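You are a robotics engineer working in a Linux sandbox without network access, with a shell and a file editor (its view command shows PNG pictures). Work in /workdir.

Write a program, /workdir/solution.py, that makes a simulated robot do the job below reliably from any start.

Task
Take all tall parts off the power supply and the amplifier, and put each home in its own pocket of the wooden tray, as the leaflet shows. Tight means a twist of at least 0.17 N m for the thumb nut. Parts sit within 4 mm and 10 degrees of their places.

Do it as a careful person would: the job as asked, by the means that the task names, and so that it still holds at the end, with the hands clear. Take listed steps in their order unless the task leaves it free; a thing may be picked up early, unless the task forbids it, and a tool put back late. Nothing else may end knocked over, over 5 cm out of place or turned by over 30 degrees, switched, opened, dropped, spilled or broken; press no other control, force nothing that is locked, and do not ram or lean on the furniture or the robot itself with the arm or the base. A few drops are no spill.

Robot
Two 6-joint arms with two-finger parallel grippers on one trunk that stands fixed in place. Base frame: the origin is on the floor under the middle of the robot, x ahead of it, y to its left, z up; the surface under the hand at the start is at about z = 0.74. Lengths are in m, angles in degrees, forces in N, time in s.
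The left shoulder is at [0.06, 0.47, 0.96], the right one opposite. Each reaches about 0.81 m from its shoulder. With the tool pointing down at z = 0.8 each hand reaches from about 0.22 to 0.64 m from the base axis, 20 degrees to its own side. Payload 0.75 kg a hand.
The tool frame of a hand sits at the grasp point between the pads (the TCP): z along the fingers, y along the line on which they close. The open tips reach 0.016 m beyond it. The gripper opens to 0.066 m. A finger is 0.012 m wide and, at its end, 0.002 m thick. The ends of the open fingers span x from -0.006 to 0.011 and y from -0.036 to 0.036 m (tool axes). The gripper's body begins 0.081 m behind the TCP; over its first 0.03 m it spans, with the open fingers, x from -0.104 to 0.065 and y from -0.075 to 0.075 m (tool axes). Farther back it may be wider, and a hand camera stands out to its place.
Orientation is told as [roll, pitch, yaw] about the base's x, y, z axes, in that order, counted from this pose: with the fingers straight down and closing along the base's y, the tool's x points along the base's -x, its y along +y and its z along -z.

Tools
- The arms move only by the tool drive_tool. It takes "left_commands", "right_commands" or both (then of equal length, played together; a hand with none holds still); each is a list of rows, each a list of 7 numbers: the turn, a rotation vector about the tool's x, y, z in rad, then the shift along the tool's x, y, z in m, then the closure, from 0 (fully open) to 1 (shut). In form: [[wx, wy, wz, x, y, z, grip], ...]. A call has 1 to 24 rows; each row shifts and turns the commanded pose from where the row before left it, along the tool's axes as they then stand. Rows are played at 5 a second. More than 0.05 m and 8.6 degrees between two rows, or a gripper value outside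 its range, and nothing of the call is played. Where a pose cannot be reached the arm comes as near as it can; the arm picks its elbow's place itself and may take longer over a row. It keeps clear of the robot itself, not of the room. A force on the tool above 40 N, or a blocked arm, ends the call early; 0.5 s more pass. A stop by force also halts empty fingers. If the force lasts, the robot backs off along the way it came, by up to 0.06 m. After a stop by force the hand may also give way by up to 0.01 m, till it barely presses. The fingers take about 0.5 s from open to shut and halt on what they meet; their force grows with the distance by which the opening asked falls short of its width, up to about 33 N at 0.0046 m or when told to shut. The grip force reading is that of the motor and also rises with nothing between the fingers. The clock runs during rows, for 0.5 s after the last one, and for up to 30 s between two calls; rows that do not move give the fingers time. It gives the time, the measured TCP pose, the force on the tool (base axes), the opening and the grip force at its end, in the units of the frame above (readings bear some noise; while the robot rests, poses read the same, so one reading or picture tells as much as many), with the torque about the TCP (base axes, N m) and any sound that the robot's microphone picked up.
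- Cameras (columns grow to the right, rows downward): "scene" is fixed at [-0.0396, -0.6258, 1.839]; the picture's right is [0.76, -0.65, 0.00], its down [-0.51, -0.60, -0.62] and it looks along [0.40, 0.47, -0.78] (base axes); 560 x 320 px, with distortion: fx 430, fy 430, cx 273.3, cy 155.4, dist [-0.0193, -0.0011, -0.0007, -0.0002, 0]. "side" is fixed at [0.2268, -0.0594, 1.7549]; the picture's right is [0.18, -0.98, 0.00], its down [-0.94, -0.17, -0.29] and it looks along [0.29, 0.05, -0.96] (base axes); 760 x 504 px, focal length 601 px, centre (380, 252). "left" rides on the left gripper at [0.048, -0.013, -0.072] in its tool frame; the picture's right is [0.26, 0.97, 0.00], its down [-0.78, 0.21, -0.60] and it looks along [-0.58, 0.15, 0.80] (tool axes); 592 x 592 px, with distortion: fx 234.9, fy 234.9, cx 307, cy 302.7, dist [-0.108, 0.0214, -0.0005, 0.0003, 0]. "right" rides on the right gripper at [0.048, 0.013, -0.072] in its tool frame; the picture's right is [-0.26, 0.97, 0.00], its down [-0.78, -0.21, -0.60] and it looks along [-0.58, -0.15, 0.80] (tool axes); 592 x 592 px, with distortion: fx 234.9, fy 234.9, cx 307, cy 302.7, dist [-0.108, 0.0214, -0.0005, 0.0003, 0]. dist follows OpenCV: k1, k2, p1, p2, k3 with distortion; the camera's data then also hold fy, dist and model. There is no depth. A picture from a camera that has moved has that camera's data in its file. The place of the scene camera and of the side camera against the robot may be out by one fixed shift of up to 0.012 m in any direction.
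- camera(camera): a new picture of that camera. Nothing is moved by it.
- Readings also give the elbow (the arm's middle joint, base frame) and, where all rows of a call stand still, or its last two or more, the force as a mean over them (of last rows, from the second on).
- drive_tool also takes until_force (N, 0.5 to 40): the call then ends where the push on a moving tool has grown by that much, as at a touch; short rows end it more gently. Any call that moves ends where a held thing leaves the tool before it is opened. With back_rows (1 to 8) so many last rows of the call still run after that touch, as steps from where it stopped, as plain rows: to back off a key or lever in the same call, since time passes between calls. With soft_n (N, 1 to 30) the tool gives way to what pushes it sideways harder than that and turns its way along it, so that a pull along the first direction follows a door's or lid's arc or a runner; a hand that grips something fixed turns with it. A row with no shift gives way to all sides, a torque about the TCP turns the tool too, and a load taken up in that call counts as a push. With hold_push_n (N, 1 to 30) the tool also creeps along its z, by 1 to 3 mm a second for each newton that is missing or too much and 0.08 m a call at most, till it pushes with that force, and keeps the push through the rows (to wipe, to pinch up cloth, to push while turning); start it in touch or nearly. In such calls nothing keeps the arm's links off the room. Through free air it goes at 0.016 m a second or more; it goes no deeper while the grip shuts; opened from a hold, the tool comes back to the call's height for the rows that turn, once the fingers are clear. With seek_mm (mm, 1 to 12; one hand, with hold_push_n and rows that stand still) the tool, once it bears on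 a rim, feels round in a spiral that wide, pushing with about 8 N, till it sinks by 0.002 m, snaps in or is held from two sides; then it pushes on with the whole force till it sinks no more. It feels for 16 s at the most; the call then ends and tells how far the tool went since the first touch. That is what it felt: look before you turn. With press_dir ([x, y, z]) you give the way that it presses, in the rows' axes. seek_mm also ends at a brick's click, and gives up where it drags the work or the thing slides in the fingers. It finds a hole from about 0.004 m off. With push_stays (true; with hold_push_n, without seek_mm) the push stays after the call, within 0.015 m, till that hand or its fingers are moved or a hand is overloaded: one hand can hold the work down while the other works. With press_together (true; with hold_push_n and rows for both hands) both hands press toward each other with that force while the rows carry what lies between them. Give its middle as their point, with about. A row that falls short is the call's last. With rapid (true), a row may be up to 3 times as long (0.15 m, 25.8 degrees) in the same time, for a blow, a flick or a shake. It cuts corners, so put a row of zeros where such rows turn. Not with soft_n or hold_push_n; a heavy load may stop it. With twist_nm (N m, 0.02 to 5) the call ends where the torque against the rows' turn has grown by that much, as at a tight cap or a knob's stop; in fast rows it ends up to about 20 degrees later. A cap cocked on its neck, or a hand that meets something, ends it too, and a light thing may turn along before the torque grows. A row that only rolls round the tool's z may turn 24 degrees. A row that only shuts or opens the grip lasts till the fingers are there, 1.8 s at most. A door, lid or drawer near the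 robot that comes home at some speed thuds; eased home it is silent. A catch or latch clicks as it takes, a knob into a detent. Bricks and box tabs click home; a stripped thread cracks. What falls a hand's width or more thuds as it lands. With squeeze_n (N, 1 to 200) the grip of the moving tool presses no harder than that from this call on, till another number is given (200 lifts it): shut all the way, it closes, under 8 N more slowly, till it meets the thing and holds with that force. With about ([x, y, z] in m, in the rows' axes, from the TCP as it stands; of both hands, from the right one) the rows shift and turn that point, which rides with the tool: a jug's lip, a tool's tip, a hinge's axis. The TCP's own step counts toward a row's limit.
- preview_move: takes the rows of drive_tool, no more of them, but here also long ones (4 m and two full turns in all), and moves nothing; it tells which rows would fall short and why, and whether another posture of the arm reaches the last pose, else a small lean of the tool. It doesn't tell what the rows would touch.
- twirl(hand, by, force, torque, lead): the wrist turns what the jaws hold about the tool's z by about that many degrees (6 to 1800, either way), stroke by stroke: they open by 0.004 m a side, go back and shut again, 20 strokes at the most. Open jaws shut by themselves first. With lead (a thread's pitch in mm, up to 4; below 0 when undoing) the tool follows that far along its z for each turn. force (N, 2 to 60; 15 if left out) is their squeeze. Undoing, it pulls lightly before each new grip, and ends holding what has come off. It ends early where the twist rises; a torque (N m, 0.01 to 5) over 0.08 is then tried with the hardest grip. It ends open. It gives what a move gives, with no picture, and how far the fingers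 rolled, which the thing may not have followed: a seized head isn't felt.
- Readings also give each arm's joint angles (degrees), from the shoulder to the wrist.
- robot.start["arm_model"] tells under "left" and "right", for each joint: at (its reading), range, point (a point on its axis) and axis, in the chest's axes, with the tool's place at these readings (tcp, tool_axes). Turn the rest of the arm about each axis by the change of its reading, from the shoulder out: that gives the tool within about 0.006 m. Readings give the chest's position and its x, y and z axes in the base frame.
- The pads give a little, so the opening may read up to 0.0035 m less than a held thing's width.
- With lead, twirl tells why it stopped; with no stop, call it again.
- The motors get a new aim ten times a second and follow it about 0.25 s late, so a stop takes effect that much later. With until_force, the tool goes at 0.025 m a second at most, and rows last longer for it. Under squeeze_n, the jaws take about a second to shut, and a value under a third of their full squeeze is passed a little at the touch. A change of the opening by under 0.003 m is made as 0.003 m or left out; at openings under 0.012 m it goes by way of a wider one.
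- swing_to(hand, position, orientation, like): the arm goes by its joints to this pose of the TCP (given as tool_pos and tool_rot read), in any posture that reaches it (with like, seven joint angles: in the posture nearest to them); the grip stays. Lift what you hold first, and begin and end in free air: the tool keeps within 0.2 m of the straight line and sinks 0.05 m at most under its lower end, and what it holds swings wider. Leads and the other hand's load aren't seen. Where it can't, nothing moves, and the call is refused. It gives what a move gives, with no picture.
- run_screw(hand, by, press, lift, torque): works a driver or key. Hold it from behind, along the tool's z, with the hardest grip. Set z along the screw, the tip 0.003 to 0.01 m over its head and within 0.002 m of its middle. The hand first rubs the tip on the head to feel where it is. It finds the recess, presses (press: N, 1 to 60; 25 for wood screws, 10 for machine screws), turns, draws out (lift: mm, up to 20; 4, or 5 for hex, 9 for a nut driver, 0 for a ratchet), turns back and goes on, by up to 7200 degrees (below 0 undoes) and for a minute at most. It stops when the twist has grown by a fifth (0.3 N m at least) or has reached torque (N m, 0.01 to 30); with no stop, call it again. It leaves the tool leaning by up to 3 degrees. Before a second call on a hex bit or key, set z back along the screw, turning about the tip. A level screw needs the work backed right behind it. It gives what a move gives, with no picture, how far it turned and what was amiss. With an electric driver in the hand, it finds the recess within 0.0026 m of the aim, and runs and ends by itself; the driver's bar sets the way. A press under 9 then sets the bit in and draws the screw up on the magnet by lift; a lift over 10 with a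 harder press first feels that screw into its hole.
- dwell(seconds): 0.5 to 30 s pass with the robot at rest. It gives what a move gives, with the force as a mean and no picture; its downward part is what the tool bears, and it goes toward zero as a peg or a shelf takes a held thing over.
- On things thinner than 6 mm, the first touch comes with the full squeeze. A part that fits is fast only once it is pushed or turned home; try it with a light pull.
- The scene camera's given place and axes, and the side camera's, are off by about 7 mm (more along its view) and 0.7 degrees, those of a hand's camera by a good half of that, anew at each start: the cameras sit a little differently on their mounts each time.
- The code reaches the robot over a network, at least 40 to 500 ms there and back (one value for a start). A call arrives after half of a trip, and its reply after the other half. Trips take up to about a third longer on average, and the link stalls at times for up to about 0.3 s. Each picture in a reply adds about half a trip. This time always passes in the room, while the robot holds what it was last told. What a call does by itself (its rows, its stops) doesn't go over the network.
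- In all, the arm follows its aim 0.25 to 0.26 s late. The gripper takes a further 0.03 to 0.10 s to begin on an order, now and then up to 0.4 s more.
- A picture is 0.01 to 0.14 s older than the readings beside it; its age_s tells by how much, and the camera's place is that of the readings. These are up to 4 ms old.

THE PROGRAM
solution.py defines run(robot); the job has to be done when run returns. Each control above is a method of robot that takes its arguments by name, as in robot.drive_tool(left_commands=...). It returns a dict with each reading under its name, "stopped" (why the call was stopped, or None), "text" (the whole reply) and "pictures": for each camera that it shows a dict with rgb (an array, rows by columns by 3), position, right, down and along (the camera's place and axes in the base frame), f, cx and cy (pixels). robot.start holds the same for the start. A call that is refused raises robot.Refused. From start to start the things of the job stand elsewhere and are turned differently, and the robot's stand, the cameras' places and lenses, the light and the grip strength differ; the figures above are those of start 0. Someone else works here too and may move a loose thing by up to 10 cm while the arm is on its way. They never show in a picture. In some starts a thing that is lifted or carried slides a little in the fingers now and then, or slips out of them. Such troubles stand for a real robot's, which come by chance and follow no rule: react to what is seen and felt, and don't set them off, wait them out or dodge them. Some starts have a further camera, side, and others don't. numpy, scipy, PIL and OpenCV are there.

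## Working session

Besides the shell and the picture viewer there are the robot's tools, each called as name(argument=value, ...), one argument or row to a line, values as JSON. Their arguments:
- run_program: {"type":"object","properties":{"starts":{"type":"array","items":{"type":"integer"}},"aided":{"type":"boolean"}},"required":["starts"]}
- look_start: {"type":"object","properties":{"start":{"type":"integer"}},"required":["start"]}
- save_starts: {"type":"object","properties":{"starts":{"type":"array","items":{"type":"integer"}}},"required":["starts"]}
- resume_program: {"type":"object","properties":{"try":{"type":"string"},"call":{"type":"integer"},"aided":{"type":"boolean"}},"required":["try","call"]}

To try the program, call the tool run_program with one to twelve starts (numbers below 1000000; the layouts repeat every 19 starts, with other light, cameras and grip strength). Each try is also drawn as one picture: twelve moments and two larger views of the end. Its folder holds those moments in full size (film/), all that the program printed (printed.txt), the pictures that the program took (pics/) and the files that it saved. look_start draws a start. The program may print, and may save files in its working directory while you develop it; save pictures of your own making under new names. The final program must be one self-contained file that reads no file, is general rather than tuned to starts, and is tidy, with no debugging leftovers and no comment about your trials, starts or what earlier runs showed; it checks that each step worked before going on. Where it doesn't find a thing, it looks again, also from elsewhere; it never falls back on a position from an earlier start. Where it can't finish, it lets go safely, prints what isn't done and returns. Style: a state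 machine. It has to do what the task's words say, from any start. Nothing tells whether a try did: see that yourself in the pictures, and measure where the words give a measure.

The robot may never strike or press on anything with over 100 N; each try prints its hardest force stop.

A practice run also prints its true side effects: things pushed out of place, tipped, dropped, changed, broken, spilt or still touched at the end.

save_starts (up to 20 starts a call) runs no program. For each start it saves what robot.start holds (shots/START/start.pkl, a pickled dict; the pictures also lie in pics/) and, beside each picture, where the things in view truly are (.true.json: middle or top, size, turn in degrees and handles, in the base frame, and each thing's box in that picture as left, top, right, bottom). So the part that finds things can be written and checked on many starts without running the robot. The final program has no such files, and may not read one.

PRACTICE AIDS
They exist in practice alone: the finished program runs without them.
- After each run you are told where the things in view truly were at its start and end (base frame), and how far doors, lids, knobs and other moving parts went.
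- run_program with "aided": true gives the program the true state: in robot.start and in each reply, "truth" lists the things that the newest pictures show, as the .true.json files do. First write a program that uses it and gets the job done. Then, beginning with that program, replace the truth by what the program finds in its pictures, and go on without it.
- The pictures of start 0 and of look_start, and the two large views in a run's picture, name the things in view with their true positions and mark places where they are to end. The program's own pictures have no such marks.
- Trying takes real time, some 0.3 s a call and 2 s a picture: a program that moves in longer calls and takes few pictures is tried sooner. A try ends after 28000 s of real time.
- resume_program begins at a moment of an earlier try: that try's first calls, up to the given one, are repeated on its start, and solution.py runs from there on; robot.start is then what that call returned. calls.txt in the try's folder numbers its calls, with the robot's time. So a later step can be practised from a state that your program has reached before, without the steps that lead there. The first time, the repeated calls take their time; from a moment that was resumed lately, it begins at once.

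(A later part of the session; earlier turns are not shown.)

```bash
cd /workdir && cat src/a_geometry.py src/b_models.py
```

```text
"""Strips the power supply and the amplifier and sorts their tall parts into the tray.

The arms' readings are some millimetres and degrees off, so the program first calibrates
each arm against what its camera sees (fingers, tray, boards) and then works in that
corrected frame.  Every part is carried by a planned grasp, directly or by way of a
put-down that both hands reach, and is looked at before and after each step.
Lengths are in metres unless a table says millimetres; poses are 4 x 4 matrices.
"""
import enum
import functools
import itertools
import math
from dataclasses import dataclass

import cv2
import numpy as np
from scipy.spatial import ConvexHull
from scipy.spatial.transform import Rotation

MM = 0.001
DEG = math.pi / 180
UP = np.array([0.0, 0.0, 1.0])


# ---------------------------------------------------------------- geometry

def rot_x(a):
    c, s = math.cos(a), math.sin(a)
    return np.array([[1, 0, 0], [0, c, -s], [0, s, c]])


def rot_y(a):
    c, s = math.cos(a), math.sin(a)
    return np.array([[c, 0, s], [0, 1, 0], [-s, 0, c]])


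def rot_z(a):
    c, s = math.cos(a), math.sin(a)
    return np.array([[c, -s, 0], [s, c, 0], [0, 0, 1]])


def rot_of(vector):
    return cv2.Rodrigues(np.asarray(vector, float))[0]


def rotvec_of(R):
    return Rotation.from_matrix(R).as_rotvec()


def pose(R=None, p=(0, 0, 0)):
    T = np.eye(4)
    if R is not None:
        T[:3, :3] = R
    T[:3, 3] = p
    return T


def flat_pose(x, y, z, yaw):
    return pose(rot_z(yaw), (x, y, z))


def inv(T):
    return pose(T[:3, :3].T, -T[:3, :3].T @ T[:3, 3])


def apply(T, points):
    return points @ T[:3, :3].T + T[:3, 3]


def shifted(T, by):
    return pose(T[:3, :3], T[:3, 3] + by)


def raised(T, height):
    return shifted(T, UP * height)


def step_of(twist):
    """The small pose given by three shifts and a rotation vector."""
    return pose(rot_of(twist[3:]), twist[:3])


def twist_of(T):
    return np.r_[T[:3, 3], rotvec_of(T[:3, :3])]


def adjoint(T):
    """Carries a twist from T's own frame into the frame that T is given in."""
    R = T[:3, :3]
    return np.block([[R, np.cross(T[:3, 3], R.T).T], [np.zeros((3, 3)), R]])


def between(A, B, share):
    turn = rotvec_of(B[:3, :3] @ A[:3, :3].T)
    return pose(rot_of(turn * share) @ A[:3, :3], A[:3, 3] + (B[:3, 3] - A[:3, 3]) * share)


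def gap_between(A, B):
    """Distance and angle between two poses."""
    cosine = (np.sum(A[:3, :3] * B[:3, :3]) - 1) / 2
    return np.linalg.norm(A[:3, 3] - B[:3, 3]), math.acos(min(1.0, max(-1.0, cosine)))


def yaw_of(T):
    return math.atan2(T[1, 0], T[0, 0])


def tilt_of(T):
    return math.acos(min(1.0, max(-1.0, T[2, 2])))


def wrapped(angle, period=2 * math.pi):
    return (angle + period / 2) % period - period / 2


def unit(v):
    return v / (np.linalg.norm(v, axis=-1, keepdims=True) + 1e-12)


FINGERS_DOWN = np.diag([-1.0, 1.0, -1.0])


def tool_rotation(yaw, lean):
    """Fingers down, their tips leaning toward the heading yaw; they close level."""
    return rot_z(yaw) @ rot_y(-lean) @ FINGERS_DOWN


class Convex:
    """A convex body, for hiding edges and for keeping clear of things."""

    def __init__(self, points):
        hull = ConvexHull(points)
        self.corners = np.asarray(points, float)[hull.vertices]
        planes = hull.equations[np.unique(hull.equations.round(5), axis=0, return_index=True)[1]]
        self.normals, self.offsets = planes[:, :3], planes[:, 3]

    def distance(self, points):
        """A lower bound of each point's distance; below zero inside."""
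        return (points @ self.normals.T + self.offsets).max(-1)

    def hides(self, eye, points, margin):
        """Which points have this body, grown by the margin, between them and the eye."""
        at_eye = self.normals @ eye + self.offsets - margin
        rate = (points - eye) @ self.normals.T
        rate[np.abs(rate) < 1e-12] = 1e-12
        crossing = -at_eye / rate
        enter = np.where(rate < 0, crossing, 0).max(1)
        leave = np.where(rate > 0, crossing, 1).min(1)
        return enter < leave


# ---------------------------------------------------------------- arm kinematics

HANDS = ("left", "right")
SIDE = {"left": 1, "right": -1}
OTHER = {"left": "right", "right": "left"}
UPPER_ARM = np.array([0.05955, 0.0, 0.3])
FOREARM = 0.3
HAND_LENGTH = 0.1998
FULL_GAP = 0.066


def arm_frames(q):
    """Elbow, wrist and the rotations of forearm, wrist and tool, seen from the shoulder."""
    upper = rot_z(q[0]) @ rot_y(q[1])
    fore = upper @ rot_y(q[2])
    rolled = fore @ rot_z(q[3])
    elbow = upper @ UPPER_ARM
    return elbow, elbow + fore[:, 2] * FOREARM, fore, rolled, rolled @ rot_y(q[4]) @ rot_z(q[5])


def forward(q):
    _, wrist, _, _, R = arm_frames(q)
    return pose(R, wrist + R[:, 2] * HAND_LENGTH)


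def backward(T):
    """Joint angles (waist, shoulder, elbow, roll, pitch, spin) with the elbow up, for one pose or many."""
    wx, wy, wz = np.moveaxis(T[..., :3, 3] - T[..., :3, 2] * HAND_LENGTH, -1, 0)
    upper, crook = np.linalg.norm(UPPER_ARM), math.atan2(UPPER_ARM[0], UPPER_ARM[2])
    bend = np.arccos(np.clip((wx ** 2 + wy ** 2 + wz ** 2 - upper ** 2 - FOREARM ** 2) / (2 * upper * FOREARM),
                             -1, 0.998))
    slope = np.arctan2(np.hypot(wx, wy), wz) - np.arctan2(FOREARM * np.sin(bend), upper + FOREARM * np.cos(bend))
    waist = np.arctan2(wy, wx)
    rx, ry, rz = np.moveaxis(T[..., :3, :3], (-2, -1), (0, 1))
    outward, y = np.cos(waist) * rx + np.sin(waist) * ry, np.cos(waist) * ry - np.sin(waist) * rx
    c, s = np.cos(slope + bend), np.sin(slope + bend)
    x, z = c * outward - s * rz, s * outward + c * rz
    return np.stack([waist, slope - crook, bend + crook, np.arctan2(y[2], x[2]),
                     np.arccos(np.clip(z[2], -1, 1)), np.arctan2(z[1], -z[0])], -1)


def gravity_torques(q):
    """About what the arm's own weight puts on each joint, in N m."""
    elbow, wrist, fore, rolled, R = arm_frames(q)
    hand = 0.8 * (R[:, 2] * 0.09 - R[:, 0] * 0.015)
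    beyond_elbow = hand + 1.15 * (wrist - elbow)
    beyond_shoulder = beyond_elbow + 2.06 * elbow

    def about(moment, axis):
        return 9.81 * (moment[0] * axis[1] - moment[1] * axis[0])

    return np.array([0, about(beyond_shoulder, fore[:, 1]), about(beyond_elbow, fore[:, 1]),
                     about(hand, fore[:, 2]), about(hand, rolled[:, 1]), 0])


def camera_mount(hand):
    """Where the hand's camera is meant to sit in the tool frame."""
    s = SIDE[hand]
    along = unit(np.array([-0.576, 0.153 * s, 0.803]))
    right = unit(np.array([along[1], -along[0], 0]))
    return pose(np.c_[right, np.cross(along, right), along], (0.048, -0.013 * s, -0.072))


# ---------------------------------------------------------------- shapes of things

@dataclass
class Edges:
    """Sample points on edges.  sense is +1 where the side that 'out' points to is the
    lighter one, -1 where it is the darker one and 0 where that isn't known."""
    at: np.ndarray
    along: np.ndarray
    out: np.ndarray
    sense: np.ndarray

    def __len__(self):
        return len(self.at)

    def __getitem__(self, which):
        return Edges(self.at[which], self.along[which], self.out[which], self.sense[which])


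def joined(edges):
    return Edges(*(np.concatenate([getattr(e, name) for e in edges])
                   for name in ("at", "along", "out", "sense")))


def line_edge(a, b, out, sense, step):
    """Ends and step in millimetres, as in all the shapes below."""
    a, b = np.array(a, float), np.array(b, float)
    n = max(1, round(np.linalg.norm(b - a) / step))
    share = (np.arange(n)[:, None] + 0.5) / n
    return Edges((a + (b - a) * share) * MM, np.tile(unit(b - a), (n, 1)),
                 np.tile(unit(np.array(out, float)), (n, 1)), np.full(n, sense))


def rectangle_edge(x, y, width, depth, z, sense, step):
    corners = [(x + a * width / 2, y + b * depth / 2, z) for a, b in ((1, -1), (1, 1), (-1, 1), (-1, -1))]
    outs = ((1, 0, 0), (0, 1, 0), (-1, 0, 0), (0, -1, 0))
    return joined([line_edge(corners[i], corners[(i + 1) % 4], outs[i], sense, step) for i in range(4)])


def radials(n):
    angle = (np.arange(n) + 0.5) * 2 * math.pi / n
    return np.c_[np.cos(angle), np.sin(angle), np.zeros(n)]


def circle_edge(x, y, radius, z, sense, step):
    out = radials(max(8, round(2 * math.pi * radius / step)))
    return Edges((out * radius + (x, y, z)) * MM, np.cross(UP, out), out, np.full(len(out), sense))


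def box_corners(xs, ys, zs):
    return np.array(list(itertools.product(xs, ys, zs)), float) * MM


class Box:
    """A combed box has fins, so that its edges along y don't show."""

    def __init__(self, width, depth, low, high, x=0, y=0, combed=False):
        self.ways = (0, 2) if combed else (0, 1, 2)
        self.middle = np.array([x, y, (low + high) / 2])
        self.half = np.array([width, depth, high - low]) / 2
        self.body = Convex(box_corners(*np.c_[self.middle - self.half, self.middle + self.half]))

    def edges(self, eye, step):
        found, axes = [], np.eye(3)
        for k, a, b in itertools.product(self.ways, (1, -1), (1, -1)):
            u, v, w = axes[(k + 1) % 3] * a, axes[(k + 2) % 3] * b, axes[k] * self.half
            middle = self.middle + (u + v) * self.half
            if max((eye / MM - middle) @ u, (eye / MM - middle) @ v) > 0:
                found.append(line_edge(middle - w, middle + w, u + v, 0, step))
        return found


class Cylinder:
    def __init__(self, radius, low, high, x=0, y=0):
        self.radius, self.low, self.high, self.axis = radius, low, high, np.array([x, y, 0])
        ring = radials(16) * radius + self.axis
        self.body = Convex(np.r_[ring + UP * low, ring + UP * high] * MM)

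    def edges(self, eye, step):
        found = []
        for z, face in ((self.low, -1), (self.high, 1)):
            rim = circle_edge(*self.axis[:2], self.radius, z, 0, step)
            found.append(rim[(((eye - rim.at) * rim.out).sum(1) > 0) | ((eye[2] / MM - z) * face > 0)])
        x, y, _ = eye / MM - self.axis
        if math.hypot(x, y) > self.radius:
            for s in (1, -1):
                out = rot_z(math.atan2(y, x) + s * math.acos(self.radius / math.hypot(x, y)))[:, 0]
                foot = self.axis + out * self.radius
                found.append(line_edge(foot + UP * self.low, foot + UP * self.high, out, 0, step))
        return found


class Ring:
    """A torus that lies flat; its tube is oval."""

    def __init__(self, outer, inner, height):
        self.radius, self.tube = (outer + inner) / 2, (outer - inner) / 2
        self.middle, self.stretch = UP * height / 2, np.array([1, 1, height / 2 / self.tube])
        self.body = Convex(np.concatenate([
            radials(16) * (self.radius + self.tube * math.cos(a)) + self.middle * (1 + math.sin(a))
            for a in np.array([-90, -45, 0, 45, 90]) * DEG]) * MM)

    def edges(self, eye, step):
        found, eye_rounded = [], (eye / MM - self.middle) / self.stretch
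        for side in (1, -1) if abs(unit(eye / MM - self.middle)[2]) > 0.75 else (1,):
            radial = radials(round(2 * math.pi * (self.radius + side * self.tube) / step))
            a, b = radial @ eye_rounded - self.radius, eye_rounded[2]
            angle = np.arctan2(b, a) - side * np.sign(b) * np.arccos(np.minimum(1, self.tube / np.hypot(a, b)))
            out = radial * np.cos(angle)[:, None] + UP * np.sin(angle)[:, None]
            at, out = (radial * self.radius + out * self.tube) * self.stretch + self.middle, unit(out / self.stretch)
            found.append(Edges(at * MM, unit(np.cross(out, eye / MM - at)), out, np.zeros(len(at), int)))
        return found


EDGE_STEP = 2.0


class Shape:
    """A rigid thing: solids, and marks that are seen on them from above and from below."""

    def __init__(self, solids=(), above=(), below=()):
        self.solids = solids
        self.marks = [(joined(marks), side) for marks, side in ((above, 1), (below, -1)) if marks]
        self.bodies = [solid.body for solid in solids]

    def edges(self, eye):
        found = [marks[(eye[2] - marks.at[:, 2]) * side > 0] for marks, side in self.marks]
        for solid in self.solids:
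            own = joined(solid.edges(eye, EDGE_STEP))
            for body in self.bodies:
                if body is not solid.body:
                    own = own[~body.hides(eye, own.at, -0.2 * MM)]
            found.append(own)
        return joined(found)


class Outline:
    """Edges that look the same from everywhere."""

    def __init__(self, edges):
        self.lines = joined(edges)

    def edges(self, eye):
        return self.lines


def finger_shape(gap):
    """The outline of both fingers in the tool frame."""
    lines = (((8.09, 2.74, 14), (13.93, 15.08, -15), (1, 1, 0)),
             ((-2.97, 0.23, 12), (-25.19, 6.4, -48), (-1, -1, 0)),
             ((6, -0.07, 15.1), (-1.5, -0.07, 15.1), (0, -1, 1)))
    half = np.array([0, gap / MM / 2, 0])
    return Outline([line_edge((a + half) * flip, (b + half) * flip, out * flip, 1, 2.0)
                    for a, b, out in lines for flip in np.array([(1, 1, 1), (1, -1, 1)])])


# A finger in slices from its tip back: z, the span in x, the span in y beyond the half gap.
FINGER_SLICES = ((15.6, (-2, 8), (0, 2.4)), (-15, (-13, 14), (3, 15.1)), (-40, (-22.5, 21), (5.5, 26)),
                 (-52, (-26, 27.5), (6.5, 26)), (-81, (-25, 22), (7, 26)))
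FINGER_BODIES = {s: [Convex(np.concatenate([box_corners(xs, np.array(ys) * s, [z]) for z, xs, ys in pair]))
                     for pair in (FINGER_SLICES[:3], FINGER_SLICES[2:])] for s in (1, -1)}
FINGER_TIP = np.array([3, 0, 15.6]) * MM

TABLE_Z = 0.74
TRAY_SIZE = (440, 160, 12)
TRAY_Z = TABLE_Z + TRAY_SIZE[2] * MM
POCKET_DEPTH = 6 * MM
BOARD_Z = TABLE_Z + 6.6 * MM

# Pockets in the tray's frame (x along it from the copper end, y away from the labels).
POCKETS = {
    "transformer": [(-186, 35.5, 44, 37)],
    "choke": [(-132, 35.6, 33, 27), (-84, 35.6, 33, 27)],
    "wide coil": [(-186, -26.3, 49.2, 49.2)],
    "narrow coil": [(-132, -26.2, 37.3, 37.3), (-84, -26.2, 37.3, 37.3)],
    "cover": [(-20, 43.8, 57, 51)],
    "nut": [(-20, -6.1, 18, 18), (-20, -43, 18, 18)],
    "brace": [(39, 8, 21, 123)],
    "long block": [(80, 8, 21, 59), (118, 8, 21, 59)],
    "fat capacitor": [(158, 44, 25, 25), (158, 3, 25, 25)],
    "short block": [(158, -40, 19, 23)],
    "slim capacitor": [(196, 30, 16, 16), (196, -14, 16, 16)],
}
ALL_POCKETS = [pocket for pockets in POCKETS.values() for pocket in pockets]


class TrayTop:
    """Hides what lies behind a pocket's rim."""

    @staticmethod
    def hides(eye, points, margin):
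        crossing = (points + (eye - points) * points[:, 2:] / (points[:, 2:] - eye[2]))[:, :2] / MM
        pockets = np.array(ALL_POCKETS)
        through = (np.abs(crossing[:, None] - pockets[:, :2]) < pockets[:, 2:] / 2).all(2).any(1)
        sunk = (points[:, 2] < -margin) & (points[:, 2] > TABLE_Z - TRAY_Z - 2 * MM)
        return sunk & ~through & (np.abs(crossing) < np.array(TRAY_SIZE[:2]) / 2).all(1)


# The flat chips of each board, which serve as landmarks.
CHIPS = {
    "supply": [(6.7, 75.2, 25.7, 26.4), (-21.5, 75.4, 13.3, 6.9), (53.7, 39.5, 10.1, 5.2), (8.5, 7.7, 13.6, 6.5),
               (35.5, -30.6, 13.5, 4.4), (61.7, -50.2, 12.1, 4.7), (-26.7, -68.1, 16.3, 6.0),
               (17.8, -67.3, 18.7, 18.7), (15.5, -88.7, 13.7, 5.8)],
    "amplifier": [(-27.0, 60.5, 16.3, 8.1), (30.3, 65.4, 15.3, 6.9), (-26.5, 37.2, 22.1, 22.5), (7.2, 43.5, 17.3, 6.9),
                  (43.4, 11.9, 15.5, 7.0), (-26.8, -6.4, 8.9, 5.6), (14.4, -7.3, 10.0, 5.3),
                  (-27.1, -40.8, 12.6, 4.5), (-9.6, -79.0, 24.2, 24.1)],
}
BOARD_SIZE = (163, 203)
BOARD_OF = {"left": "supply", "right": "amplifier"}


def board_shape(name):
    chips = [rectangle_edge(*chip, 1.2, 1, 2.5) for chip in CHIPS[name]]
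    pads = [circle_edge(70.3 * a, 90 * b, 3.4, 0, -1, 2) for a in (1, -1) for b in (1, -1)]
    return Shape(above=chips + pads)


LANDMARKS = {
    "tray": Shape(above=[rectangle_edge(*pocket, 0, 1, 4.5) for pocket in ALL_POCKETS]),
    "supply": board_shape("supply"),
    "amplifier": board_shape("amplifier"),
}
LANDMARK_Z = {"tray": TRAY_Z, "supply": BOARD_Z, "amplifier": BOARD_Z}


def cooling_block(width, length, height, fins):
    fin, spine = 1.9, 2.0
    pitch = (length - fin) / (fins - 1)

    def comb(z):
        for k, s in itertools.product(range(fins - 1), (1, -1)):
            a, b = k * pitch + fin - length / 2, (k + 1) * pitch - length / 2
            yield line_edge((s * spine, a, z), (s * width / 2, a, z), (0, 1, 0), -1, 3.5)
            yield line_edge((s * spine, b, z), (s * width / 2, b, z), (0, -1, 0), -1, 3.5)
            yield line_edge((s * spine, a, z), (s * spine, b, z), (s, 0, 0), -1, 2.5)

    return Shape([Box(width, length, 0, height, combed=True)], list(comb(height)))


def capacitor(radius, height, vent):
    return Shape([Cylinder(radius, 0.6, height - 0.9)], [circle_edge(0, 0, vent, height + 0.2, -1, 1.5)])


def leads(width, depth, z):
    """Points and colours on the top of a bobbin: red leads at +y, a blue and a yellow one at -y, cream round them."""
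    runs = (((-0.33, 0.4), (-0.1, 0.325), 1.3, (150, 50, 45)), ((0.2, 0.33), (0.34, 0.395), 1.3, (150, 50, 45)),
            ((-0.34, -0.37), (-0.19, -0.31), 1.3, (60, 70, 110)), ((0.04, -0.3), (0.32, -0.37), 1.3, (200, 170, 70)),
            ((-0.15, 0.45), (0.15, 0.45), 0, (190, 180, 150)), ((-0.2, -0.44), (0.2, -0.44), 0, (190, 180, 150)))
    points = [(x * width, y * depth, z + rise) for a, b, rise, _ in runs for x, y in np.linspace(a, b, 4)]
    return np.array(points) * MM, np.repeat([run[3] for run in runs], 4, 0)


@dataclass(eq=False)
class Kind:
    """A sort of part and the leaflet's step that it belongs to.

    Each grip is (heading of the tool, width, height of the pinch), in degrees and millimetres, the best first.
    symmetry counts the turns about its axis that leave it the same, 0 if it is round.  A reversible part
    is the same upside down.  Where only colours tell its sides apart, paint holds these.
    clarity is the share of its edges that a picture usually shows.
    """
    name: str
    step: int
    shape: Shape
    grips: tuple
    symmetry: int
    clarity: float
    reversible: bool = False
    paint: tuple = None

    def corners(self):
        return Convex(np.concatenate([body.corners for body in self.shape.bodies])).corners

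    def cloud(self):
        """Points all over it."""
        points = []
        for body in self.shape.bodies:
            grid = np.array(list(itertools.product(*(np.linspace(a, b, 2 + int((b - a) / 0.009))
                                                     for a, b in zip(body.corners.min(0), body.corners.max(0))))))
            points += [body.corners, grid[body.distance(grid) < 1e-6]]
        return np.unique(np.concatenate(points).round(5), axis=0)

    def middle(self):
        return UP * self.corners[:, 2].max() / 2

    def radius(self):
        return np.linalg.norm(self.corners - self.middle, axis=1).max()

    def turns(self):
        count = self.symmetry or 24
        return np.array([pose(rot_z(2 * math.pi * k / count)) for k in range(count)])

    def shows(self, fit, share):
        return fit.count >= 25 and fit.support >= share * self.clarity

    def evidence(self, fit):
        return (fit.support - 0.4 * self.clarity) * math.sqrt(fit.count)

    def turned(self, T, R):
        """The pose turned about the part's middle and the base's axes."""
        return pose(R @ T[:3, :3], apply(T, self.middle) - R @ T[:3, :3] @ self.middle)

    def apart(self, A, B):
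        """The distance between the middles of two poses, and the least angle that its symmetry leaves."""
        cosine = A[:3, 2] @ B[:3, 2]
        if self.symmetry:
            cosine = (np.sum(A[:3, :3] @ self.turns[:, :3, :3] * B[:3, :3], (1, 2)).max() - 1) / 2
        return np.linalg.norm(apply(A, self.middle) - apply(B, self.middle)), math.acos(np.clip(cosine, -1, 1))

    def sides(self, by_outline=False):
        """The rotations in which it rests on a level floor, each with its symmetry about the vertical."""
        quarter = math.pi / 2
        symmetry = 2 if by_outline and self.paint else self.symmetry
        sides = [(np.eye(3), symmetry)]
        if not self.reversible and not (by_outline and self.paint):
            sides += [(rot_y(math.pi), symmetry)]
        if not self.reversible or by_outline:
            tipped = [rot_y(quarter), rot_x(quarter), rot_y(-quarter), rot_x(-quarter)][:(1, 4, 2)[symmetry]]
            sides += [(R, 2 if self.reversible or (by_outline and self.paint) else 1) for R in tipped]
        return sides

    def attitudes(self, step, sides):
        """Poses in which it rests on one of these sides, with its middle over the origin."""
        found = []
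        for side, symmetry in sides:
            for yaw in np.arange(0, 2 * math.pi / symmetry - 1e-6, step) if symmetry else [0]:
                R = rot_z(yaw) @ side
                found.append(pose(R, -np.r_[(R @ self.middle)[:2], (self.corners @ R[2]).min()]))
        return np.array(found)

    def levelled(self, T):
        """The pose turned onto the nearest side."""
        if self.symmetry:
            k = np.abs(T[2, :3]).argmax()
            up = T[:3, k] * np.sign(T[2, k])
        else:
            up = T[:3, 2] * np.sign(T[2, 2]) if abs(T[2, 2]) > 0.7 else unit(UP - T[:3, 2] * T[2, 2])
        return self.turned(T, rot_of(unit(np.cross(up, UP)) * math.acos(min(1.0, up[2]))))


# Within each step the low parts come first, since tall neighbours get in the hand's way.
KINDS = {kind.name: kind for kind in (
    Kind("nut", 2, Shape([Cylinder(7.5, 0, 8.6), Cylinder(12.4, 8.6, 17.5)], [circle_edge(0, 0, 3.2, 17.5, 1, 1.5)],
                         [circle_edge(0, 0, 3.2, 0, 1, 1.5)]), ((0, 25, 13), (0, 25, 10)), 0, 0.6),
    Kind("brace", 2, Shape([Box(18, 120, 0, 8)], [circle_edge(0, y, 3.6, 8, 0, 1.5) for y in (49.7, -49.7)]),
         ((90, 18, 6.5), (90, 18, 8)), 2, 0.6, reversible=True),
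    Kind("cover", 2, Shape([Box(53, 47, 0, 43.4)], [rectangle_edge(x, y, 2.4, 12, 43.4, 1, 2.8)
                                                    for x in (-21, -14, 14, 21) for y in (-12, 12)]),
         ((0, 48, 30), (90, 54, 30)), 2, 0.7),
    Kind("narrow coil", 3, Shape([Ring(16, 3.6, 13.9)]), ((0, 33, 8),), 0, 0.45, reversible=True),
    Kind("wide coil", 3, Shape([Ring(21.9, 5.3, 18)]), ((0, 45, 9.5),), 0, 0.45, reversible=True),
    Kind("choke", 3, Shape([Box(29.9, 11.6, 0, 25.9), Box(21, 24.2, 4, 22.6)]), ((90, 30, 16), (0, 24, 16)),
         1, 0.6, paint=leads(21, 24.2, 22.6)),
    Kind("transformer", 3, Shape([Box(40.8, 16.2, 0, 34.1), Box(28.6, 34.1, 4.5, 29.5)]), ((90, 41, 21), (0, 34, 21)),
         1, 0.6, paint=leads(28.6, 34.1, 29.5)),
    Kind("short block", 4, cooling_block(16, 20.2, 24, 4), ((90, 16, 16), (0, 20, 16)), 2, 0.6),
    Kind("slim capacitor", 4, capacitor(6.5, 25, 4.9), ((0, 13, 17),), 0, 0.6),
    Kind("long block", 4, cooling_block(18, 56.4, 34.1, 11), ((90, 18, 24), (0, 56, 24)), 2, 0.6),
    Kind("fat capacitor", 4, capacitor(11, 36, 8.2), ((0, 22, 25),), 0, 0.6),
)}

# What has to come off the supply before a part is free.
HELD_BY = {"brace": "nut", "transformer": "brace"}
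STUDS = [Cylinder(radius, 0, height, -38, y).body for radius, height in ((5.5, 42.4), (3, 57)) for y in (50, -50)]

# Where the parts sit on their boards: kind, x, y and the height of the foot.
SEATS = {
    "supply": [("nut", -38, 50, 50.4), ("nut", -38, -50, 50.4), ("brace", -38, 0, 42.4), ("wide coil", 45, 0, 0),
               ("choke", 45, 68, 0), ("choke", 45, -68, 0), ("transformer", -38, 0, 0)],
    "amplifier": [("narrow coil", -54, -68, 0), ("narrow coil", 54, -68, 0), ("slim capacitor", -54, -11, 0),
                  ("slim capacitor", 54, -11, 0), ("fat capacitor", 0, 16, 0), ("fat capacitor", 0, 70, 0),
                  ("short block", 0, -45, 0), ("long block", -54, 56, 0), ("long block", 54, 56, 0)],
}

# The leaflet leans back from its lower edge, which runs along y.
LEAFLET_CORNERS = [(0, -210, 6), (0, 210, 6), (148.5, 210, 266), (148.5, -210, 266)]
LEAFLET = Outline([line_edge(LEAFLET_CORNERS[i], LEAFLET_CORNERS[(i + 1) % 4], out, -1, 8)
                   for i, out in enumerate(((-0.5, 0, -1), (0, 1, 0), (0.5, 0, 1), (0, -1, 0)))])


def outline_points(xs, ys, z, step):
    return rectangle_edge(np.mean(xs), np.mean(ys), xs[1] - xs[0], ys[1] - ys[0], z, 0, step).at


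def finger_points():
    """Points on the finger on the +y side, with y counted from the half gap."""
    slices = np.array([(z, *xs, *ys) for z, xs, ys in FINGER_SLICES[::-1]])
    points = []
    for z in (15.6, 12, 8, 3, -3, -9, -15, -23, -32, -42, -52, -66):
        x0, x1, y0, y1 = (np.interp(z, slices[:, 0], slices[:, k]) for k in (1, 2, 3, 4))
        points += [(x, y1, z) for x in np.linspace(x0, x1, 3 if z > -20 else 5)] + [(x0, y0, z), (x1, y0, z)]
    return np.array(points) * MM


FINGER_POINTS = finger_points()
BODY_POINTS = np.concatenate(
    [outline_points((-37, 37), (-75, 75), z, 12) for z in (-81, -111)]
    + [outline_points((-104, -45), (-25, 25), z, 12) for z in (-81, -125)]
    + [outline_points((40, 66), (-25, 25), z, 10) for z in (-68, -90)]
    + [outline_points((-45, 45), (-45, 45), z, 25) for z in (-160, -230)])


def both_fingers(gap):
    points = FINGER_POINTS + (0, gap / 2, 0)
    return np.r_[points, points * (1, -1, 1)]
```

```bash
cd /workdir && cat src/c_vision.py src/d_arm.py
```

```text
# ---------------------------------------------------------------- fitting shapes to pictures

class View:
    """A picture with its lens; 'pose' is the camera's place in the world."""

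    def __init__(self, picture):
        self.rgb = picture["rgb"]
        self.focal = np.array([picture["f"], picture.get("fy", picture["f"])])
        self.centre = np.array([picture["cx"], picture["cy"]])
        self.dist = np.asarray(picture.get("dist", np.zeros(5)), float)
        axes = np.array([picture["right"], picture["down"], picture["along"]]).T
        self.pose = pose(Rotation.from_matrix(axes).as_matrix(), picture["position"])
        self.size = np.array(self.rgb.shape[1::-1])
        self.image = self.rgb.astype(np.float32)
        self.fingers = []
        self._slopes = {}

    def pixels(self, points):
        """Pixels of points that are given in the camera's frame."""
        depth = np.maximum(points[..., 2], 1e-3)
        x, y = np.clip(points[..., 0] / depth, -3, 3), np.clip(points[..., 1] / depth, -3, 3)
        k1, k2, p1, p2 = self.dist[:4]
        r2 = x * x + y * y
        k = 1 + r2 * (k1 + k2 * r2)
        return np.stack([x * k + 2 * p1 * x * y + p2 * (r2 + 2 * x * x),
                         y * k + 2 * p2 * x * y + p1 * (r2 + 2 * y * y)], -1) * self.focal + self.centre

    def project(self, points):
        return self.pixels(apply(inv(self.pose), points))

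    def inside(self, pixels, border=4):
        return ((pixels > border) & (pixels < self.size - 1 - border)).all(-1)

    def sample(self, pixels):
        pixels = pixels.astype(np.float32)
        return cv2.remap(self.image, pixels[..., 0], pixels[..., 1], cv2.INTER_LINEAR,
                         borderMode=cv2.BORDER_REPLICATE)

    def slopes(self, blur):
        """Gradients of the log colours, as [row, column, channel, x or y]."""
        if blur not in self._slopes:
            soft = cv2.GaussianBlur(np.log(self.image + DARK), (0, 0), blur)
            self._slopes[blur] = np.stack([cv2.Sobel(soft, -1, 1, 0), cv2.Sobel(soft, -1, 0, 1)], -1) * blur / 3.2
        return self._slopes[blur]

    def shows(self, points, bodies):
        """Which points are in the picture and hidden neither by the fingers nor by these bodies."""
        in_camera = apply(inv(self.pose), points)
        shown = (in_camera[:, 2] > 0.02) & self.inside(self.pixels(in_camera))
        for body, place, margin in self.fingers + bodies:
            back = inv(place)
            shown[shown] = ~body.hides(apply(back, self.pose[:3, 3]), apply(back, points[shown]), margin)
        return shown

    def visible(self, shape, T, bodies):
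        edges = shape.edges(apply(inv(T), self.pose[:3, 3]))
        return edges[self.shows(apply(T, edges.at), bodies)]

    def covered(self, bodies):
        """The pixels that show the fingers or these bodies."""
        cells = np.stack(np.meshgrid(*(np.arange(1.5, n, 4) for n in self.size)), -1)
        plain = cv2.undistortPoints(((cells - self.centre) / self.focal).reshape(-1, 1, 2), np.eye(3), self.dist)
        rays, mask = np.c_[plain[:, 0], np.ones(len(plain))], np.zeros(len(plain), bool)
        for body, place, margin in self.fingers + bodies:
            M = inv(place) @ self.pose
            mask |= body.hides(M[:3, 3], apply(M, rays), margin + MM)
        return mask.reshape(cells.shape[:2]).repeat(4, 0).repeat(4, 1)

    def traces(self, edges, T):
        """Pixels of the edges at pose T, and their normals in the picture."""
        M = inv(self.pose) @ T
        at = self.pixels(apply(M, edges.at))
        along = unit(self.pixels(apply(M, edges.at + edges.along * 1e-4)) - at)
        normal = np.c_[-along[:, 1], along[:, 0]]
        outward = self.pixels(apply(M, edges.at + edges.out * 1e-4)) - at
        return at, normal * np.where((outward * normal).sum(1) < 0, -1, 1)[:, None]

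    def rates(self, edges, T, normal):
        """Pixels that each edge moves along its normal per twist of the shape in its own frame."""
        M = inv(self.pose) @ T
        points = apply(M, edges.at)
        at = self.pixels(points)
        slope = np.stack([((self.pixels(points + d * 1e-5) - at) * normal).sum(1) for d in np.eye(3)], 1) / 1e-5
        slope = slope @ M[:3, :3]
        return np.c_[slope, np.cross(edges.at, slope)]

    def nearest_edges(self, at, normal, sense, reach):
        """Offset along each normal to the likeliest edge, and that edge's contrast."""
        s = np.arange(-reach - 1.5, reach + 1.6, 0.5)
        line = at[:, None] + normal[:, None] * s[None, :, None]
        along = np.c_[normal[:, 1], -normal[:, 0]][:, None]
        colours = sum(self.sample(line + along * k) for k in (-1.2, 0, 1.2)) / 3
        change = colours[:, 2:] - colours[:, :-2]
        strength = np.where(sense[:, None] == 0, np.sqrt((change ** 2).mean(2)), change.mean(2) * sense[:, None])
        contrast = strength / (colours[:, 1:-1].mean(2) + DARK)
        before, here, after = strength[:, :-2], strength[:, 1:-1], strength[:, 2:]
        contrast, s = contrast[:, 1:-1], s[2:-2]
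        merit = np.where((here >= before) & (here > after) & (contrast > FAINT),
                         contrast / (contrast + 0.1 + 1e-3 * (contrast < 0)) * np.exp(-(s / reach) ** 2), 0)
        row, best = np.arange(len(at)), merit.argmax(1)
        a, b, c = before[row, best], here[row, best], after[row, best]
        offset = s[best] + 0.25 * np.clip((a - c) / np.minimum(a - 2 * b + c, -1e-6), -1, 1)
        return offset, np.where(merit[row, best] > 0, contrast[row, best], 0)


DARK = 12.0
FAINT = 0.02
EDGE_NOISE = 0.9


@dataclass
class Fit:
    pose: np.ndarray
    support: float
    count: int
    information: np.ndarray


def spread_of(shift, turn, about=np.eye(4)):
    """Columns: how far a pose may be out along and round the axes of 'about', as twists in its own frame."""
    return adjoint(about) @ np.diag(np.r_[np.broadcast_to(shift, 3) * MM, np.broadcast_to(turn, 3) * DEG])


def refine(sights, shape, guess, spread, start=None, reaches=(4, 3, 2, 2)):
    """Draws a shape onto the edges of the (view, hiding bodies) pairs in sights."""
    z = np.zeros(spread.shape[1]) if start is None else start.copy()
    information, support, count = np.zeros((6, 6)), 0.0, 0
    for reach in reaches:
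        T = guess @ step_of(spread @ z)
        found = []
        for view, bodies in sights:
            edges = view.visible(shape, T, bodies)
            if len(edges):
                at, normal = view.traces(edges, T)
                found.append((view.rates(edges, T, normal), *view.nearest_edges(at, normal, edges.sense, reach)))
        if not found:
            break
        rates, offset, contrast = (np.concatenate(x) for x in zip(*found))
        J, trust, move = rates @ spread, contrast / (contrast + 0.04), np.zeros(len(z))
        for width in (0.6, 0.4, 0.3, 0.25):
            weight = trust / (1 + ((offset - J @ move) / (reach * width)) ** 2) ** 2 / EDGE_NOISE ** 2
            move = np.linalg.solve(J.T @ (J * weight[:, None]) + np.eye(len(z)), J.T @ (weight * offset) - z)
        z += move
        information = rates.T @ (rates * weight[:, None])
        support, count = np.mean(trust * np.exp(-((offset - J @ move) / 0.8) ** 2)), len(offset)
    return Fit(guess @ step_of(spread @ z), float(support), count, information)


def edge_scores(view, edges, normal, poses, blur, blind=None):
    """For each of many poses and each edge: how well it lies on the picture's gradients, and if it is in sight."""
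    M = (inv(view.pose) @ poses).astype(np.float32)
    at = view.pixels(edges.at.astype(np.float32) @ M[:, :3, :3].transpose(0, 2, 1) + M[:, None, :3, 3])
    cell = np.clip(at + 0.5, 0, view.size - 1).astype(np.int32)
    slopes = view.slopes(blur)[cell[..., 1], cell[..., 0]]
    across = slopes[..., 0] * normal[..., 0, None] + slopes[..., 1] * normal[..., 1, None]
    strength = np.where(edges.sense == 0, np.sqrt((across ** 2).mean(-1)), across.mean(-1) * edges.sense)
    total = np.sqrt((slopes ** 2).sum(-1).mean(-1))
    in_sight = view.inside(at) if blind is None else view.inside(at) & ~blind[cell[..., 1], cell[..., 0]]
    return strength * np.abs(strength) / (total * (total + 0.12) + 1e-9) * in_sight, in_sight


def best_fit(sights, shape, guess, spread, tries=4):
    """The best fit within about three spreads of the guess."""
    view, edges = max(((view, view.visible(shape, guess, bodies)) for view, bodies in sights), key=lambda e: len(e[1]))
    if len(edges) < 12:
        return Fit(guess, 0.0, 0, np.zeros((6, 6)))
    edges = edges[::math.ceil(len(edges) / 130)]
    _, normal = view.traces(edges, guess)
    _, sizes, ways = np.linalg.svd(view.rates(edges, guess, normal) @ spread / math.sqrt(len(edges)), False)
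    pitch = 1.5
    while np.prod(2 * np.floor(2.8 * sizes / pitch) + 1) > 20000:
        pitch *= 1.15
    grid = np.stack(np.meshgrid(*(np.arange(-n, n + 1) * pitch / max(size, 1e-9)
                                  for size, n in zip(sizes, np.floor(2.8 * sizes / pitch)))), -1)
    grid = grid.reshape(-1, len(sizes))
    grid = grid[np.linalg.norm(grid, axis=1) < 3.2]
    twists = grid @ ways @ spread.T
    steps = np.tile(np.eye(4), (len(grid), 1, 1))
    steps[:, :3, :3], steps[:, :3, 3] = Rotation.from_rotvec(twists[:, 3:]).as_matrix(), twists[:, :3]
    blur = max(1.0, round(pitch * 1.5) / 2)
    scores = np.concatenate([edge_scores(view, edges, normal, guess @ steps[i:i + 1000], blur)[0].mean(1)
                             for i in range(0, len(grid), 1000)])
    scores -= 0.002 * (grid ** 2).sum(1)
    reaches = [r for r in (14, 9, 6, 4) if r < 2.7 * pitch] + [3, 2, 2]
    fits = []
    while len(fits) < tries and scores.max() > -1:
        best = grid[scores.argmax()]
        scores[np.linalg.norm((grid - best) * sizes, axis=1) < 1.8 * pitch] = -2
        fits.append(refine(sights, shape, guess, spread, best @ ways, reaches))
    return max(fits, key=lambda fit: fit.support * min(1, fit.count / (0.8 * max(f.count for f in fits) + 1)))


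def sweep(sights, kind, groups, pitch, count):
    """The likeliest poses of a part; the poses of each group lie near each other and are turned alike."""
    blinds = [view.covered(bodies) for view, bodies in sights]
    found = []
    for poses in groups:
        T, total, seen = poses.mean(0), np.zeros(len(poses)), np.full(len(poses), 60.0)
        for (view, _), blind in zip(sights, blinds):
            if view.inside(view.project(T[:3, 3]), -30):
                edges = kind.shape.edges(apply(inv(T), view.pose[:3, 3]))
                edges = edges[::math.ceil(len(edges) / 90)]
                blur = max(1.0, round(1.2 * view.focal[0] * pitch / gap_between(T, view.pose)[0]) / 2)
                scores, in_sight = edge_scores(view, edges, view.traces(edges, T)[1], poses, blur, blind)
                total, seen = total + scores.sum(1), seen + in_sight.sum(1)
        found.append(((total / seen).max(), poses[(total / seen).argmax()]))
    best = []
    for _, T in sorted(found, key=lambda entry: -entry[0]):
        if len(best) < count and all(np.greater(kind.apart(T, other), (3 * pitch, 25 * DEG)).any() for other in best):
            best.append(T)
    return best


def paint_score(sights, kind, T):
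    """Above zero as far as the part's colours are seen where this pose puts them, below zero as far as not."""
    points, colours = kind.paint
    points, own, score = apply(T, points), [(body, T, -0.3 * MM) for body in kind.shape.bodies], 0.0
    for view, bodies in sights:
        shown = view.shows(points, bodies + own)
        if shown.sum() >= 8 and unit(view.pose[:3, 3] - points.mean(0)) @ T[:3, 2] > 0.3:
            seen, painted = (np.concatenate(opponent_colours(image)[1:]) for image in
                             (view.sample(view.project(points[None, shown])), colours[None, shown]))
            painted -= painted.mean(1, keepdims=True)
            score += np.sum((seen - 0.2 * painted) * painted)
    return score


def right_way_round(sights, kind, T):
    """Of the poses that have the same outline, the one that the part's colours speak for; else this one."""
    if kind.reversible and T[2, 2] < 0:
        return kind.turned(T, rot_of(T[:3, 1] * math.pi))
    if not kind.paint:
        return T
    others = [kind.turned(T, rot_of(axis * math.pi)) for axis in T[:3, :3].T]
    scores = [paint_score(sights, kind, T) + 0.1] + [paint_score(sights, kind, other) for other in others]
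    return ([T] + others)[np.argmax(scores)]


def overhead(view, middle, size, pitch):
    """The level plane through middle as seen from above: x to the right, y downward."""
    xs, ys = ((np.arange(round(extent / pitch)) + 0.5) * pitch - extent / 2 for extent in size)
    points = np.stack(np.broadcast_arrays(xs[None, :], ys[:, None], 0.0), -1) + middle
    return view.sample(view.project(points)), points


def plan_drawing(name, yaw, pitch):
    """A rough coloured plan of the tray or a board, lying on the bench, with a weight for each cell."""
    width, depth = TRAY_SIZE[:2] if name == "tray" else BOARD_SIZE
    if name == "tray":
        patches = [((0, 0, width, depth), (190, 145, 95)), ((-138, -69, 160, 18), (190, 75, 40)),
                   ((2, -69, 112, 18), (55, 85, 120)), ((140, -69, 156, 18), (200, 200, 195))]
        patches += [(pocket, (60, 56, 52)) for pocket in ALL_POCKETS]
    else:
        patches = [((0, 0, width, depth), (140, 135, 125)),
                   ((0, 0, width - 11, depth - 11), (135, 95, 40) if name == "supply" else (30, 105, 50))]
        patches += [(chip, (50, 48, 48)) for chip in CHIPS[name]]
    outline = (0, 0, width + 30, depth + 30)
    half = np.ceil(np.abs(rot_z(yaw)[:2, :2]) @ outline[2:] * MM / 2 / pitch).astype(int)
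    xs, ys = (np.arange(-n, n + 1) * pitch / MM for n in half)
    local = np.stack(np.broadcast_arrays(xs[None, :], ys[:, None]), -1) @ rot_z(yaw)[:2, :2]

    def covered(patch):
        return np.clip(0.5 + (np.array(patch[2:]) / 2 - np.abs(local - patch[:2])) * MM / pitch, 0, 1).prod(-1)

    drawing = np.full(local.shape[:2] + (3,), 112.0)
    for patch, colour in patches:
        drawing += (np.array(colour) - drawing) * covered(patch)[..., None]
    return drawing.astype(np.float32), covered(outline).astype(np.float32)


def opponent_colours(image):
    """Lightness and two hue channels that a colour cast only shifts."""
    r, g, b = np.log(image + DARK).transpose(2, 0, 1)
    return [(r + g + b) / 6, r - g, (r + g) / 2 - b]


def match_plan(view, name, middle, size, yaws, pitch=4 * MM):
    """Where on the bench the plan of the tray or a board fits a view best: (score, pose)."""
    image, points = overhead(view, np.array([*middle, LANDMARK_Z[name]]), size, pitch)
    channels, best = opponent_colours(image), (-1.0, None)
    for yaw in yaws:
        drawing, weight = plan_drawing(name, yaw, pitch)
        weight /= weight.sum()
        product = variance = norm = 0
        for seen, drawn in zip(channels, opponent_colours(drawing)):
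            drawn = drawn - (drawn * weight).sum()
            product = product + cv2.filter2D(seen, -1, drawn * weight)
            variance = variance + cv2.filter2D(seen ** 2, -1, weight) - cv2.filter2D(seen, -1, weight) ** 2
            norm += (drawn ** 2 * weight).sum()
        score = product / np.sqrt(norm * (np.maximum(variance, 0) + 0.2 * norm))
        cell = np.unravel_index(score.argmax(), score.shape)
        if score[cell] > best[0]:
            best = float(score[cell]), pose(rot_z(yaw), points[cell])
    return best


# ---------------------------------------------------------------- calibration

class Calibration:
    """A Kalman filter over the arms' errors and the places of tray and boards.

    Of each arm it holds the joints' offsets, their give under the arm's weight, the
    shoulder's pose and the camera's pose on the hand; of each landmark x, y and yaw.
    """
    ARM_SPREAD = np.r_[np.array([1.3, 1, 1, 3, 2.5, 3.5]) * DEG, np.array([0.03, 0.15, 0.2, 0.2]) * DEG,
                       [3 * MM] * 3, [0.3 * DEG] * 2, [4.5 * MM] * 3, [0.55 * DEG] * 3]
    USUAL_GIVE = np.array([0, -0.1, -0.4, -0.1]) * DEG
    SLACK = np.diag(np.r_[[0.3 * MM] * 3, [0.1 * DEG] * 3] ** 2)

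    def __init__(self, shoulders):
        self.shoulders = shoulders
        n = len(self.ARM_SPREAD)
        self.slots = {hand: np.arange(n) + n * i for i, hand in enumerate(HANDS)}
        self.slots.update({name: np.arange(3) + 2 * n + 3 * i for i, name in enumerate(LANDMARKS)})
        self.forget()

    def forget(self):
        self.P = np.diag(np.r_[self.ARM_SPREAD, self.ARM_SPREAD, np.ones(3 * len(LANDMARKS))] ** 2)
        self.x = np.zeros(len(self.P))
        self.prior, self.history = (self.x.copy(), self.P.copy()), []

    def set_landmark(self, name, T, shift, turn):
        """Forgets what was known of a landmark's place."""
        slot = self.slots[name]
        for x, P in ((self.x, self.P), self.prior):
            x[slot] = T[0, 3], T[1, 3], yaw_of(T)
            P[slot, :] = P[:, slot] = 0
            P[slot, slot] = shift ** 2, shift ** 2, turn ** 2

    def landmark(self, name, x=None):
        u, v, yaw = (self.x if x is None else x)[self.slots[name]]
        return flat_pose(u, v, LANDMARK_Z[name], yaw)

    def shoulder(self, hand, x=None):
        own = (self.x if x is None else x)[self.slots[hand]]
        return pose(rot_x(own[13]) @ rot_y(own[14]), self.shoulders[hand] + own[10:13])

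    def joint_errors(self, hand, q, x=None):
        own = (self.x if x is None else x)[self.slots[hand]]
        return own[:6] + np.r_[0, own[6:10] + self.USUAL_GIVE, 0] * gravity_torques(q)

    def tool(self, hand, q, x=None):
        """The tool's true pose at these joint readings."""
        return self.shoulder(hand, x) @ forward(q + self.joint_errors(hand, q, x))

    def joints(self, hand, T):
        """The joint readings at which the tool truly stands at T."""
        q = backward(inv(self.shoulder(hand)) @ T)
        return q - self.joint_errors(hand, q - self.x[self.slots[hand][:6]])

    def mount(self, hand, x=None):
        return camera_mount(hand) @ step_of((self.x if x is None else x)[self.slots[hand][15:]])

    def sighting(self, hand, q, name, x):
        """The pose of a landmark, or of the fingers, in the camera's frame."""
        if name == "fingers":
            return inv(self.mount(hand, x))
        return inv(self.tool(hand, q, x) @ self.mount(hand, x)) @ self.landmark(name, x)

    def linearised(self, hand, q, name, x):
        """The sighting, and its rates as twists of the camera."""
        seen = self.sighting(hand, q, name, x)
        rates = np.zeros((6, len(x)))
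        for i in np.r_[self.slots[hand], self.slots.get(name, [])].astype(int):
            nudged = x.copy()
            nudged[i] += 1e-6
            D = self.sighting(hand, q, name, nudged) @ inv(seen)
            rates[:, i] = np.r_[D[:3, 3], D[2, 1], D[0, 2], D[1, 0]] / 1e-6
        return seen, rates

    def expect(self, hand, q, name):
        """The expected sighting, and its spread in the landmark's own frame."""
        seen, rates = self.linearised(hand, q, name, self.x)
        carry = adjoint(inv(seen))
        return seen, carry @ np.linalg.cholesky(rates @ self.P @ rates.T + self.SLACK)

    def learn(self, hand, q, name, seen, information):
        carry = adjoint(seen)
        noise = carry @ np.linalg.inv(information + np.eye(6) * 25) @ carry.T
        entry = hand, q, name, seen, noise + self.SLACK * (0.1 if name == "fingers" else 1)
        self.history.append(entry)
        self.update(entry, self.x.copy())

    def update(self, entry, about):
        hand, q, name, seen, noise = entry
        expected, H = self.linearised(hand, q, name, about)
        gain = self.P @ H.T @ np.linalg.inv(H @ self.P @ H.T + noise)
        self.x = self.x + gain @ (twist_of(seen @ inv(expected)) - H @ (self.x - about))
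        keep = np.eye(len(self.x)) - gain @ H
        self.P = keep @ self.P @ keep.T + gain @ noise @ gain.T

    def reconsider(self):
        """Goes over the sightings so far again, linearised about the present estimate."""
        about = self.x.copy()
        self.x, self.P = self.prior[0].copy(), self.prior[1].copy()
        for entry in self.history:
            self.update(entry, about)


# ---------------------------------------------------------------- driving an arm

FIRM_GRIP = 30


class Trouble(Exception):
    """A step didn't work."""


def usual_lag(q, way):
    """How far each joint rests from its command after moving this way, for its friction."""
    load = gravity_torques(q)[1]
    forth = (-0.15, 0.3 + 0.12 * (load - 8.3), -0.05, -0.2, -0.2, -0.2)
    back = (0.17, 2.3 + 0.27 * (load - 7), 0.8, 0.15, 0.2, 0.2)
    return np.where(way > 0, forth, back) * DEG


def subdivided(a, b, shift, turn):
    """Joint angles from a to b, in steps that move the tool no farther than this."""
    marks = [forward(a + (b - a) * share) for share in np.linspace(0, 1, 7)]
    n = max(1, math.ceil(6 * max(max(np.divide(gap_between(A, B), (shift, turn))) for A, B in zip(marks, marks[1:]))))
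    return [a + (b - a) * (k + 1) / n for k in range(n)]


@dataclass
class Hold:
    """What a hand holds: the kind of part, the tool's pose on it and the fingers' opening."""
    kind: Kind
    grasp: np.ndarray
    gap: float


class Arm:
    """Drives one arm to true poses, making up for its joints' offsets and friction."""
    AT_REST = np.array([0.02, 0.02, 0.04, 0.12, 0.12, 0.2]) * DEG
    LEARNING = np.array([0.3, 0.6, 0.4, 0.1, 0.1, 0.1])

    def __init__(self, robot, hand, calibration):
        self.robot, self.hand, self.calibration = robot, hand, calibration
        self.shoulder = pose(None, calibration.shoulders[hand])
        self.closure, self.command, self.known, self.hold = 0.0, None, False, None
        self.way, self.bias = np.ones(6), {1: np.zeros(6), -1: np.zeros(6)}
        self.take(robot.start)
        camera = View(robot.start["pictures"][hand]).pose
        self.given_mount = inv(self.shoulder @ forward(self.q)) @ camera

    def take(self, reply):
        turn = Rotation.from_euler("xyz", reply[self.hand + "_tool_rot"], degrees=True).as_matrix()
        self.q = backward(inv(self.shoulder) @ pose(turn @ FINGERS_DOWN, reply[self.hand + "_tool_pos"]))
        self.gap = reply[self.hand + "_finger_gap"]

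    @property
    def tool(self):
        return self.calibration.tool(self.hand, self.q)

    @property
    def holding(self):
        return self.hold is not None and self.gap > 3 * MM

    def points(self, gap=None):
        """Points on the hand and on what it holds."""
        fingers = both_fingers(self.gap if gap is None else gap)
        load = [apply(inv(self.hold.grasp), self.hold.kind.cloud)] if self.hold else []
        return np.concatenate([fingers, BODY_POINTS] + load)

    def joints(self, T):
        return self.calibration.joints(self.hand, T)

    def picture(self):
        view = View(self.robot.camera(camera=self.hand)["pictures"][self.hand])
        self.q = view.q = backward(inv(self.shoulder) @ view.pose @ inv(self.given_mount))
        view.hand, view.gap = self.hand, self.gap
        self.place_view(view)
        return view

    def place_view(self, view):
        view.tool = self.calibration.tool(self.hand, view.q)
        view.pose = view.tool @ self.calibration.mount(self.hand)
        view.fingers = [(body, view.tool @ pose(None, (0, s * view.gap / 2, 0)), 1.5 * MM)
                        for s in (1, -1) for body in FINGER_BODIES[s]]

    def lag(self, q):
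        return usual_lag(q, self.way) + np.where(self.way > 0, self.bias[1], self.bias[-1])

    def neutral(self):
        """The command under which the arm is least apt to creep from where it stands."""
        return self.q - sum(usual_lag(self.q, np.full(6, way)) + self.bias[way] for way in (1, -1)) / 2

    def regain_command(self):
        """Gives the arm a known command again, about where it stands; for free air only."""
        command = self.neutral()
        T, s = self.shoulder @ forward(command), -SIDE[self.hand]
        like = np.array([s * command[0], command[1], 0, command[2], s * command[3], command[4], s * command[5]])
        angles = Rotation.from_matrix(T[:3, :3] @ FINGERS_DOWN).as_euler("xyz", degrees=True)
        self.command, self.known = command, True
        self.take(self.robot.swing_to(hand=self.hand, position=T[:3, 3].tolist(), orientation=angles.tolist(),
                                      like=(like / DEG).tolist()))

    def play(self, commands, **options):
        """Plays one row for each set of commanded joint angles."""
        rows, before = [], self.command
        for command in commands:
            for q in subdivided(before, command, 0.048, 8.3 * DEG):
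                twist = twist_of(inv(forward(before)) @ forward(q))
                rows.append([*twist[3:].tolist(), *twist[:3].tolist(), self.closure])
                before = q
        for part in np.array_split(rows, math.ceil(len(rows) / 24)):
            reply = self.robot.drive_tool(**{self.hand + "_commands": part.tolist()}, **options)
            self.take(reply)
            if reply["stopped"]:
                self.command, self.known = self.q, False
                raise Trouble(reply["stopped"])
        self.command = before
        if self.hold and not self.holding:
            raise Trouble(f"the {self.hold.kind.name} left the {self.hand} hand")

    def follow(self, path, free=True):
        """Follows joint angles, commanding each joint as far ahead as its friction holds it back.
        In free air the lag that is left is learnt."""
        commands, command, reached, moved = [], self.command, self.q, np.zeros(6, bool)
        for q in path:
            moving = np.abs(q - reached) > self.AT_REST
            self.way = np.where(moving, np.sign(q - reached), self.way)
            if not commands:
                commands.append(np.where(moving, reached - self.lag(reached), command))
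            command = np.where(moving, q - self.lag(q), command)
            reached, moved = np.where(moving, q, reached), moved | moving
            commands.append(command)
        self.play(commands + [command] * 2)
        if free:
            surprise = np.clip(self.q - self.command - self.lag(self.q), -0.6 * DEG, 0.6 * DEG)
            for way in (1, -1):
                self.bias[way] += surprise * self.LEARNING * (moved & (self.way == way))

    def line(self, start, goal, step):
        n = max(1, math.ceil(max(np.divide(gap_between(start, goal), (step, 6 * DEG)))))
        return [self.joints(between(start, goal, (k + 1) / n)) for k in range(n)]

    def move(self, goal, step=0.012, free=True):
        self.follow(self.line(self.tool, goal, step), free)

    def miss(self, goal, point):
        """Where a point that rides with the tool is, less where it should be."""
        return apply(self.tool, point) - apply(goal, point)

    def settle(self, goal, point, across, height, tries):
        """Aims again till the point is this near to where it should be."""
        for _ in range(tries):
            miss = self.miss(goal, point)
            if np.linalg.norm(miss[:2]) < across and abs(miss[2]) < height:
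                return
            self.move(goal)

    def open(self, gap):
        self.closure, self.hold = float(np.clip(1 - gap / FULL_GAP, 0, 1)), None
        self.play([self.neutral()])

    def shut(self):
        self.closure = 1.0
        self.play([self.neutral()] * 2, squeeze_n=FIRM_GRIP)
```

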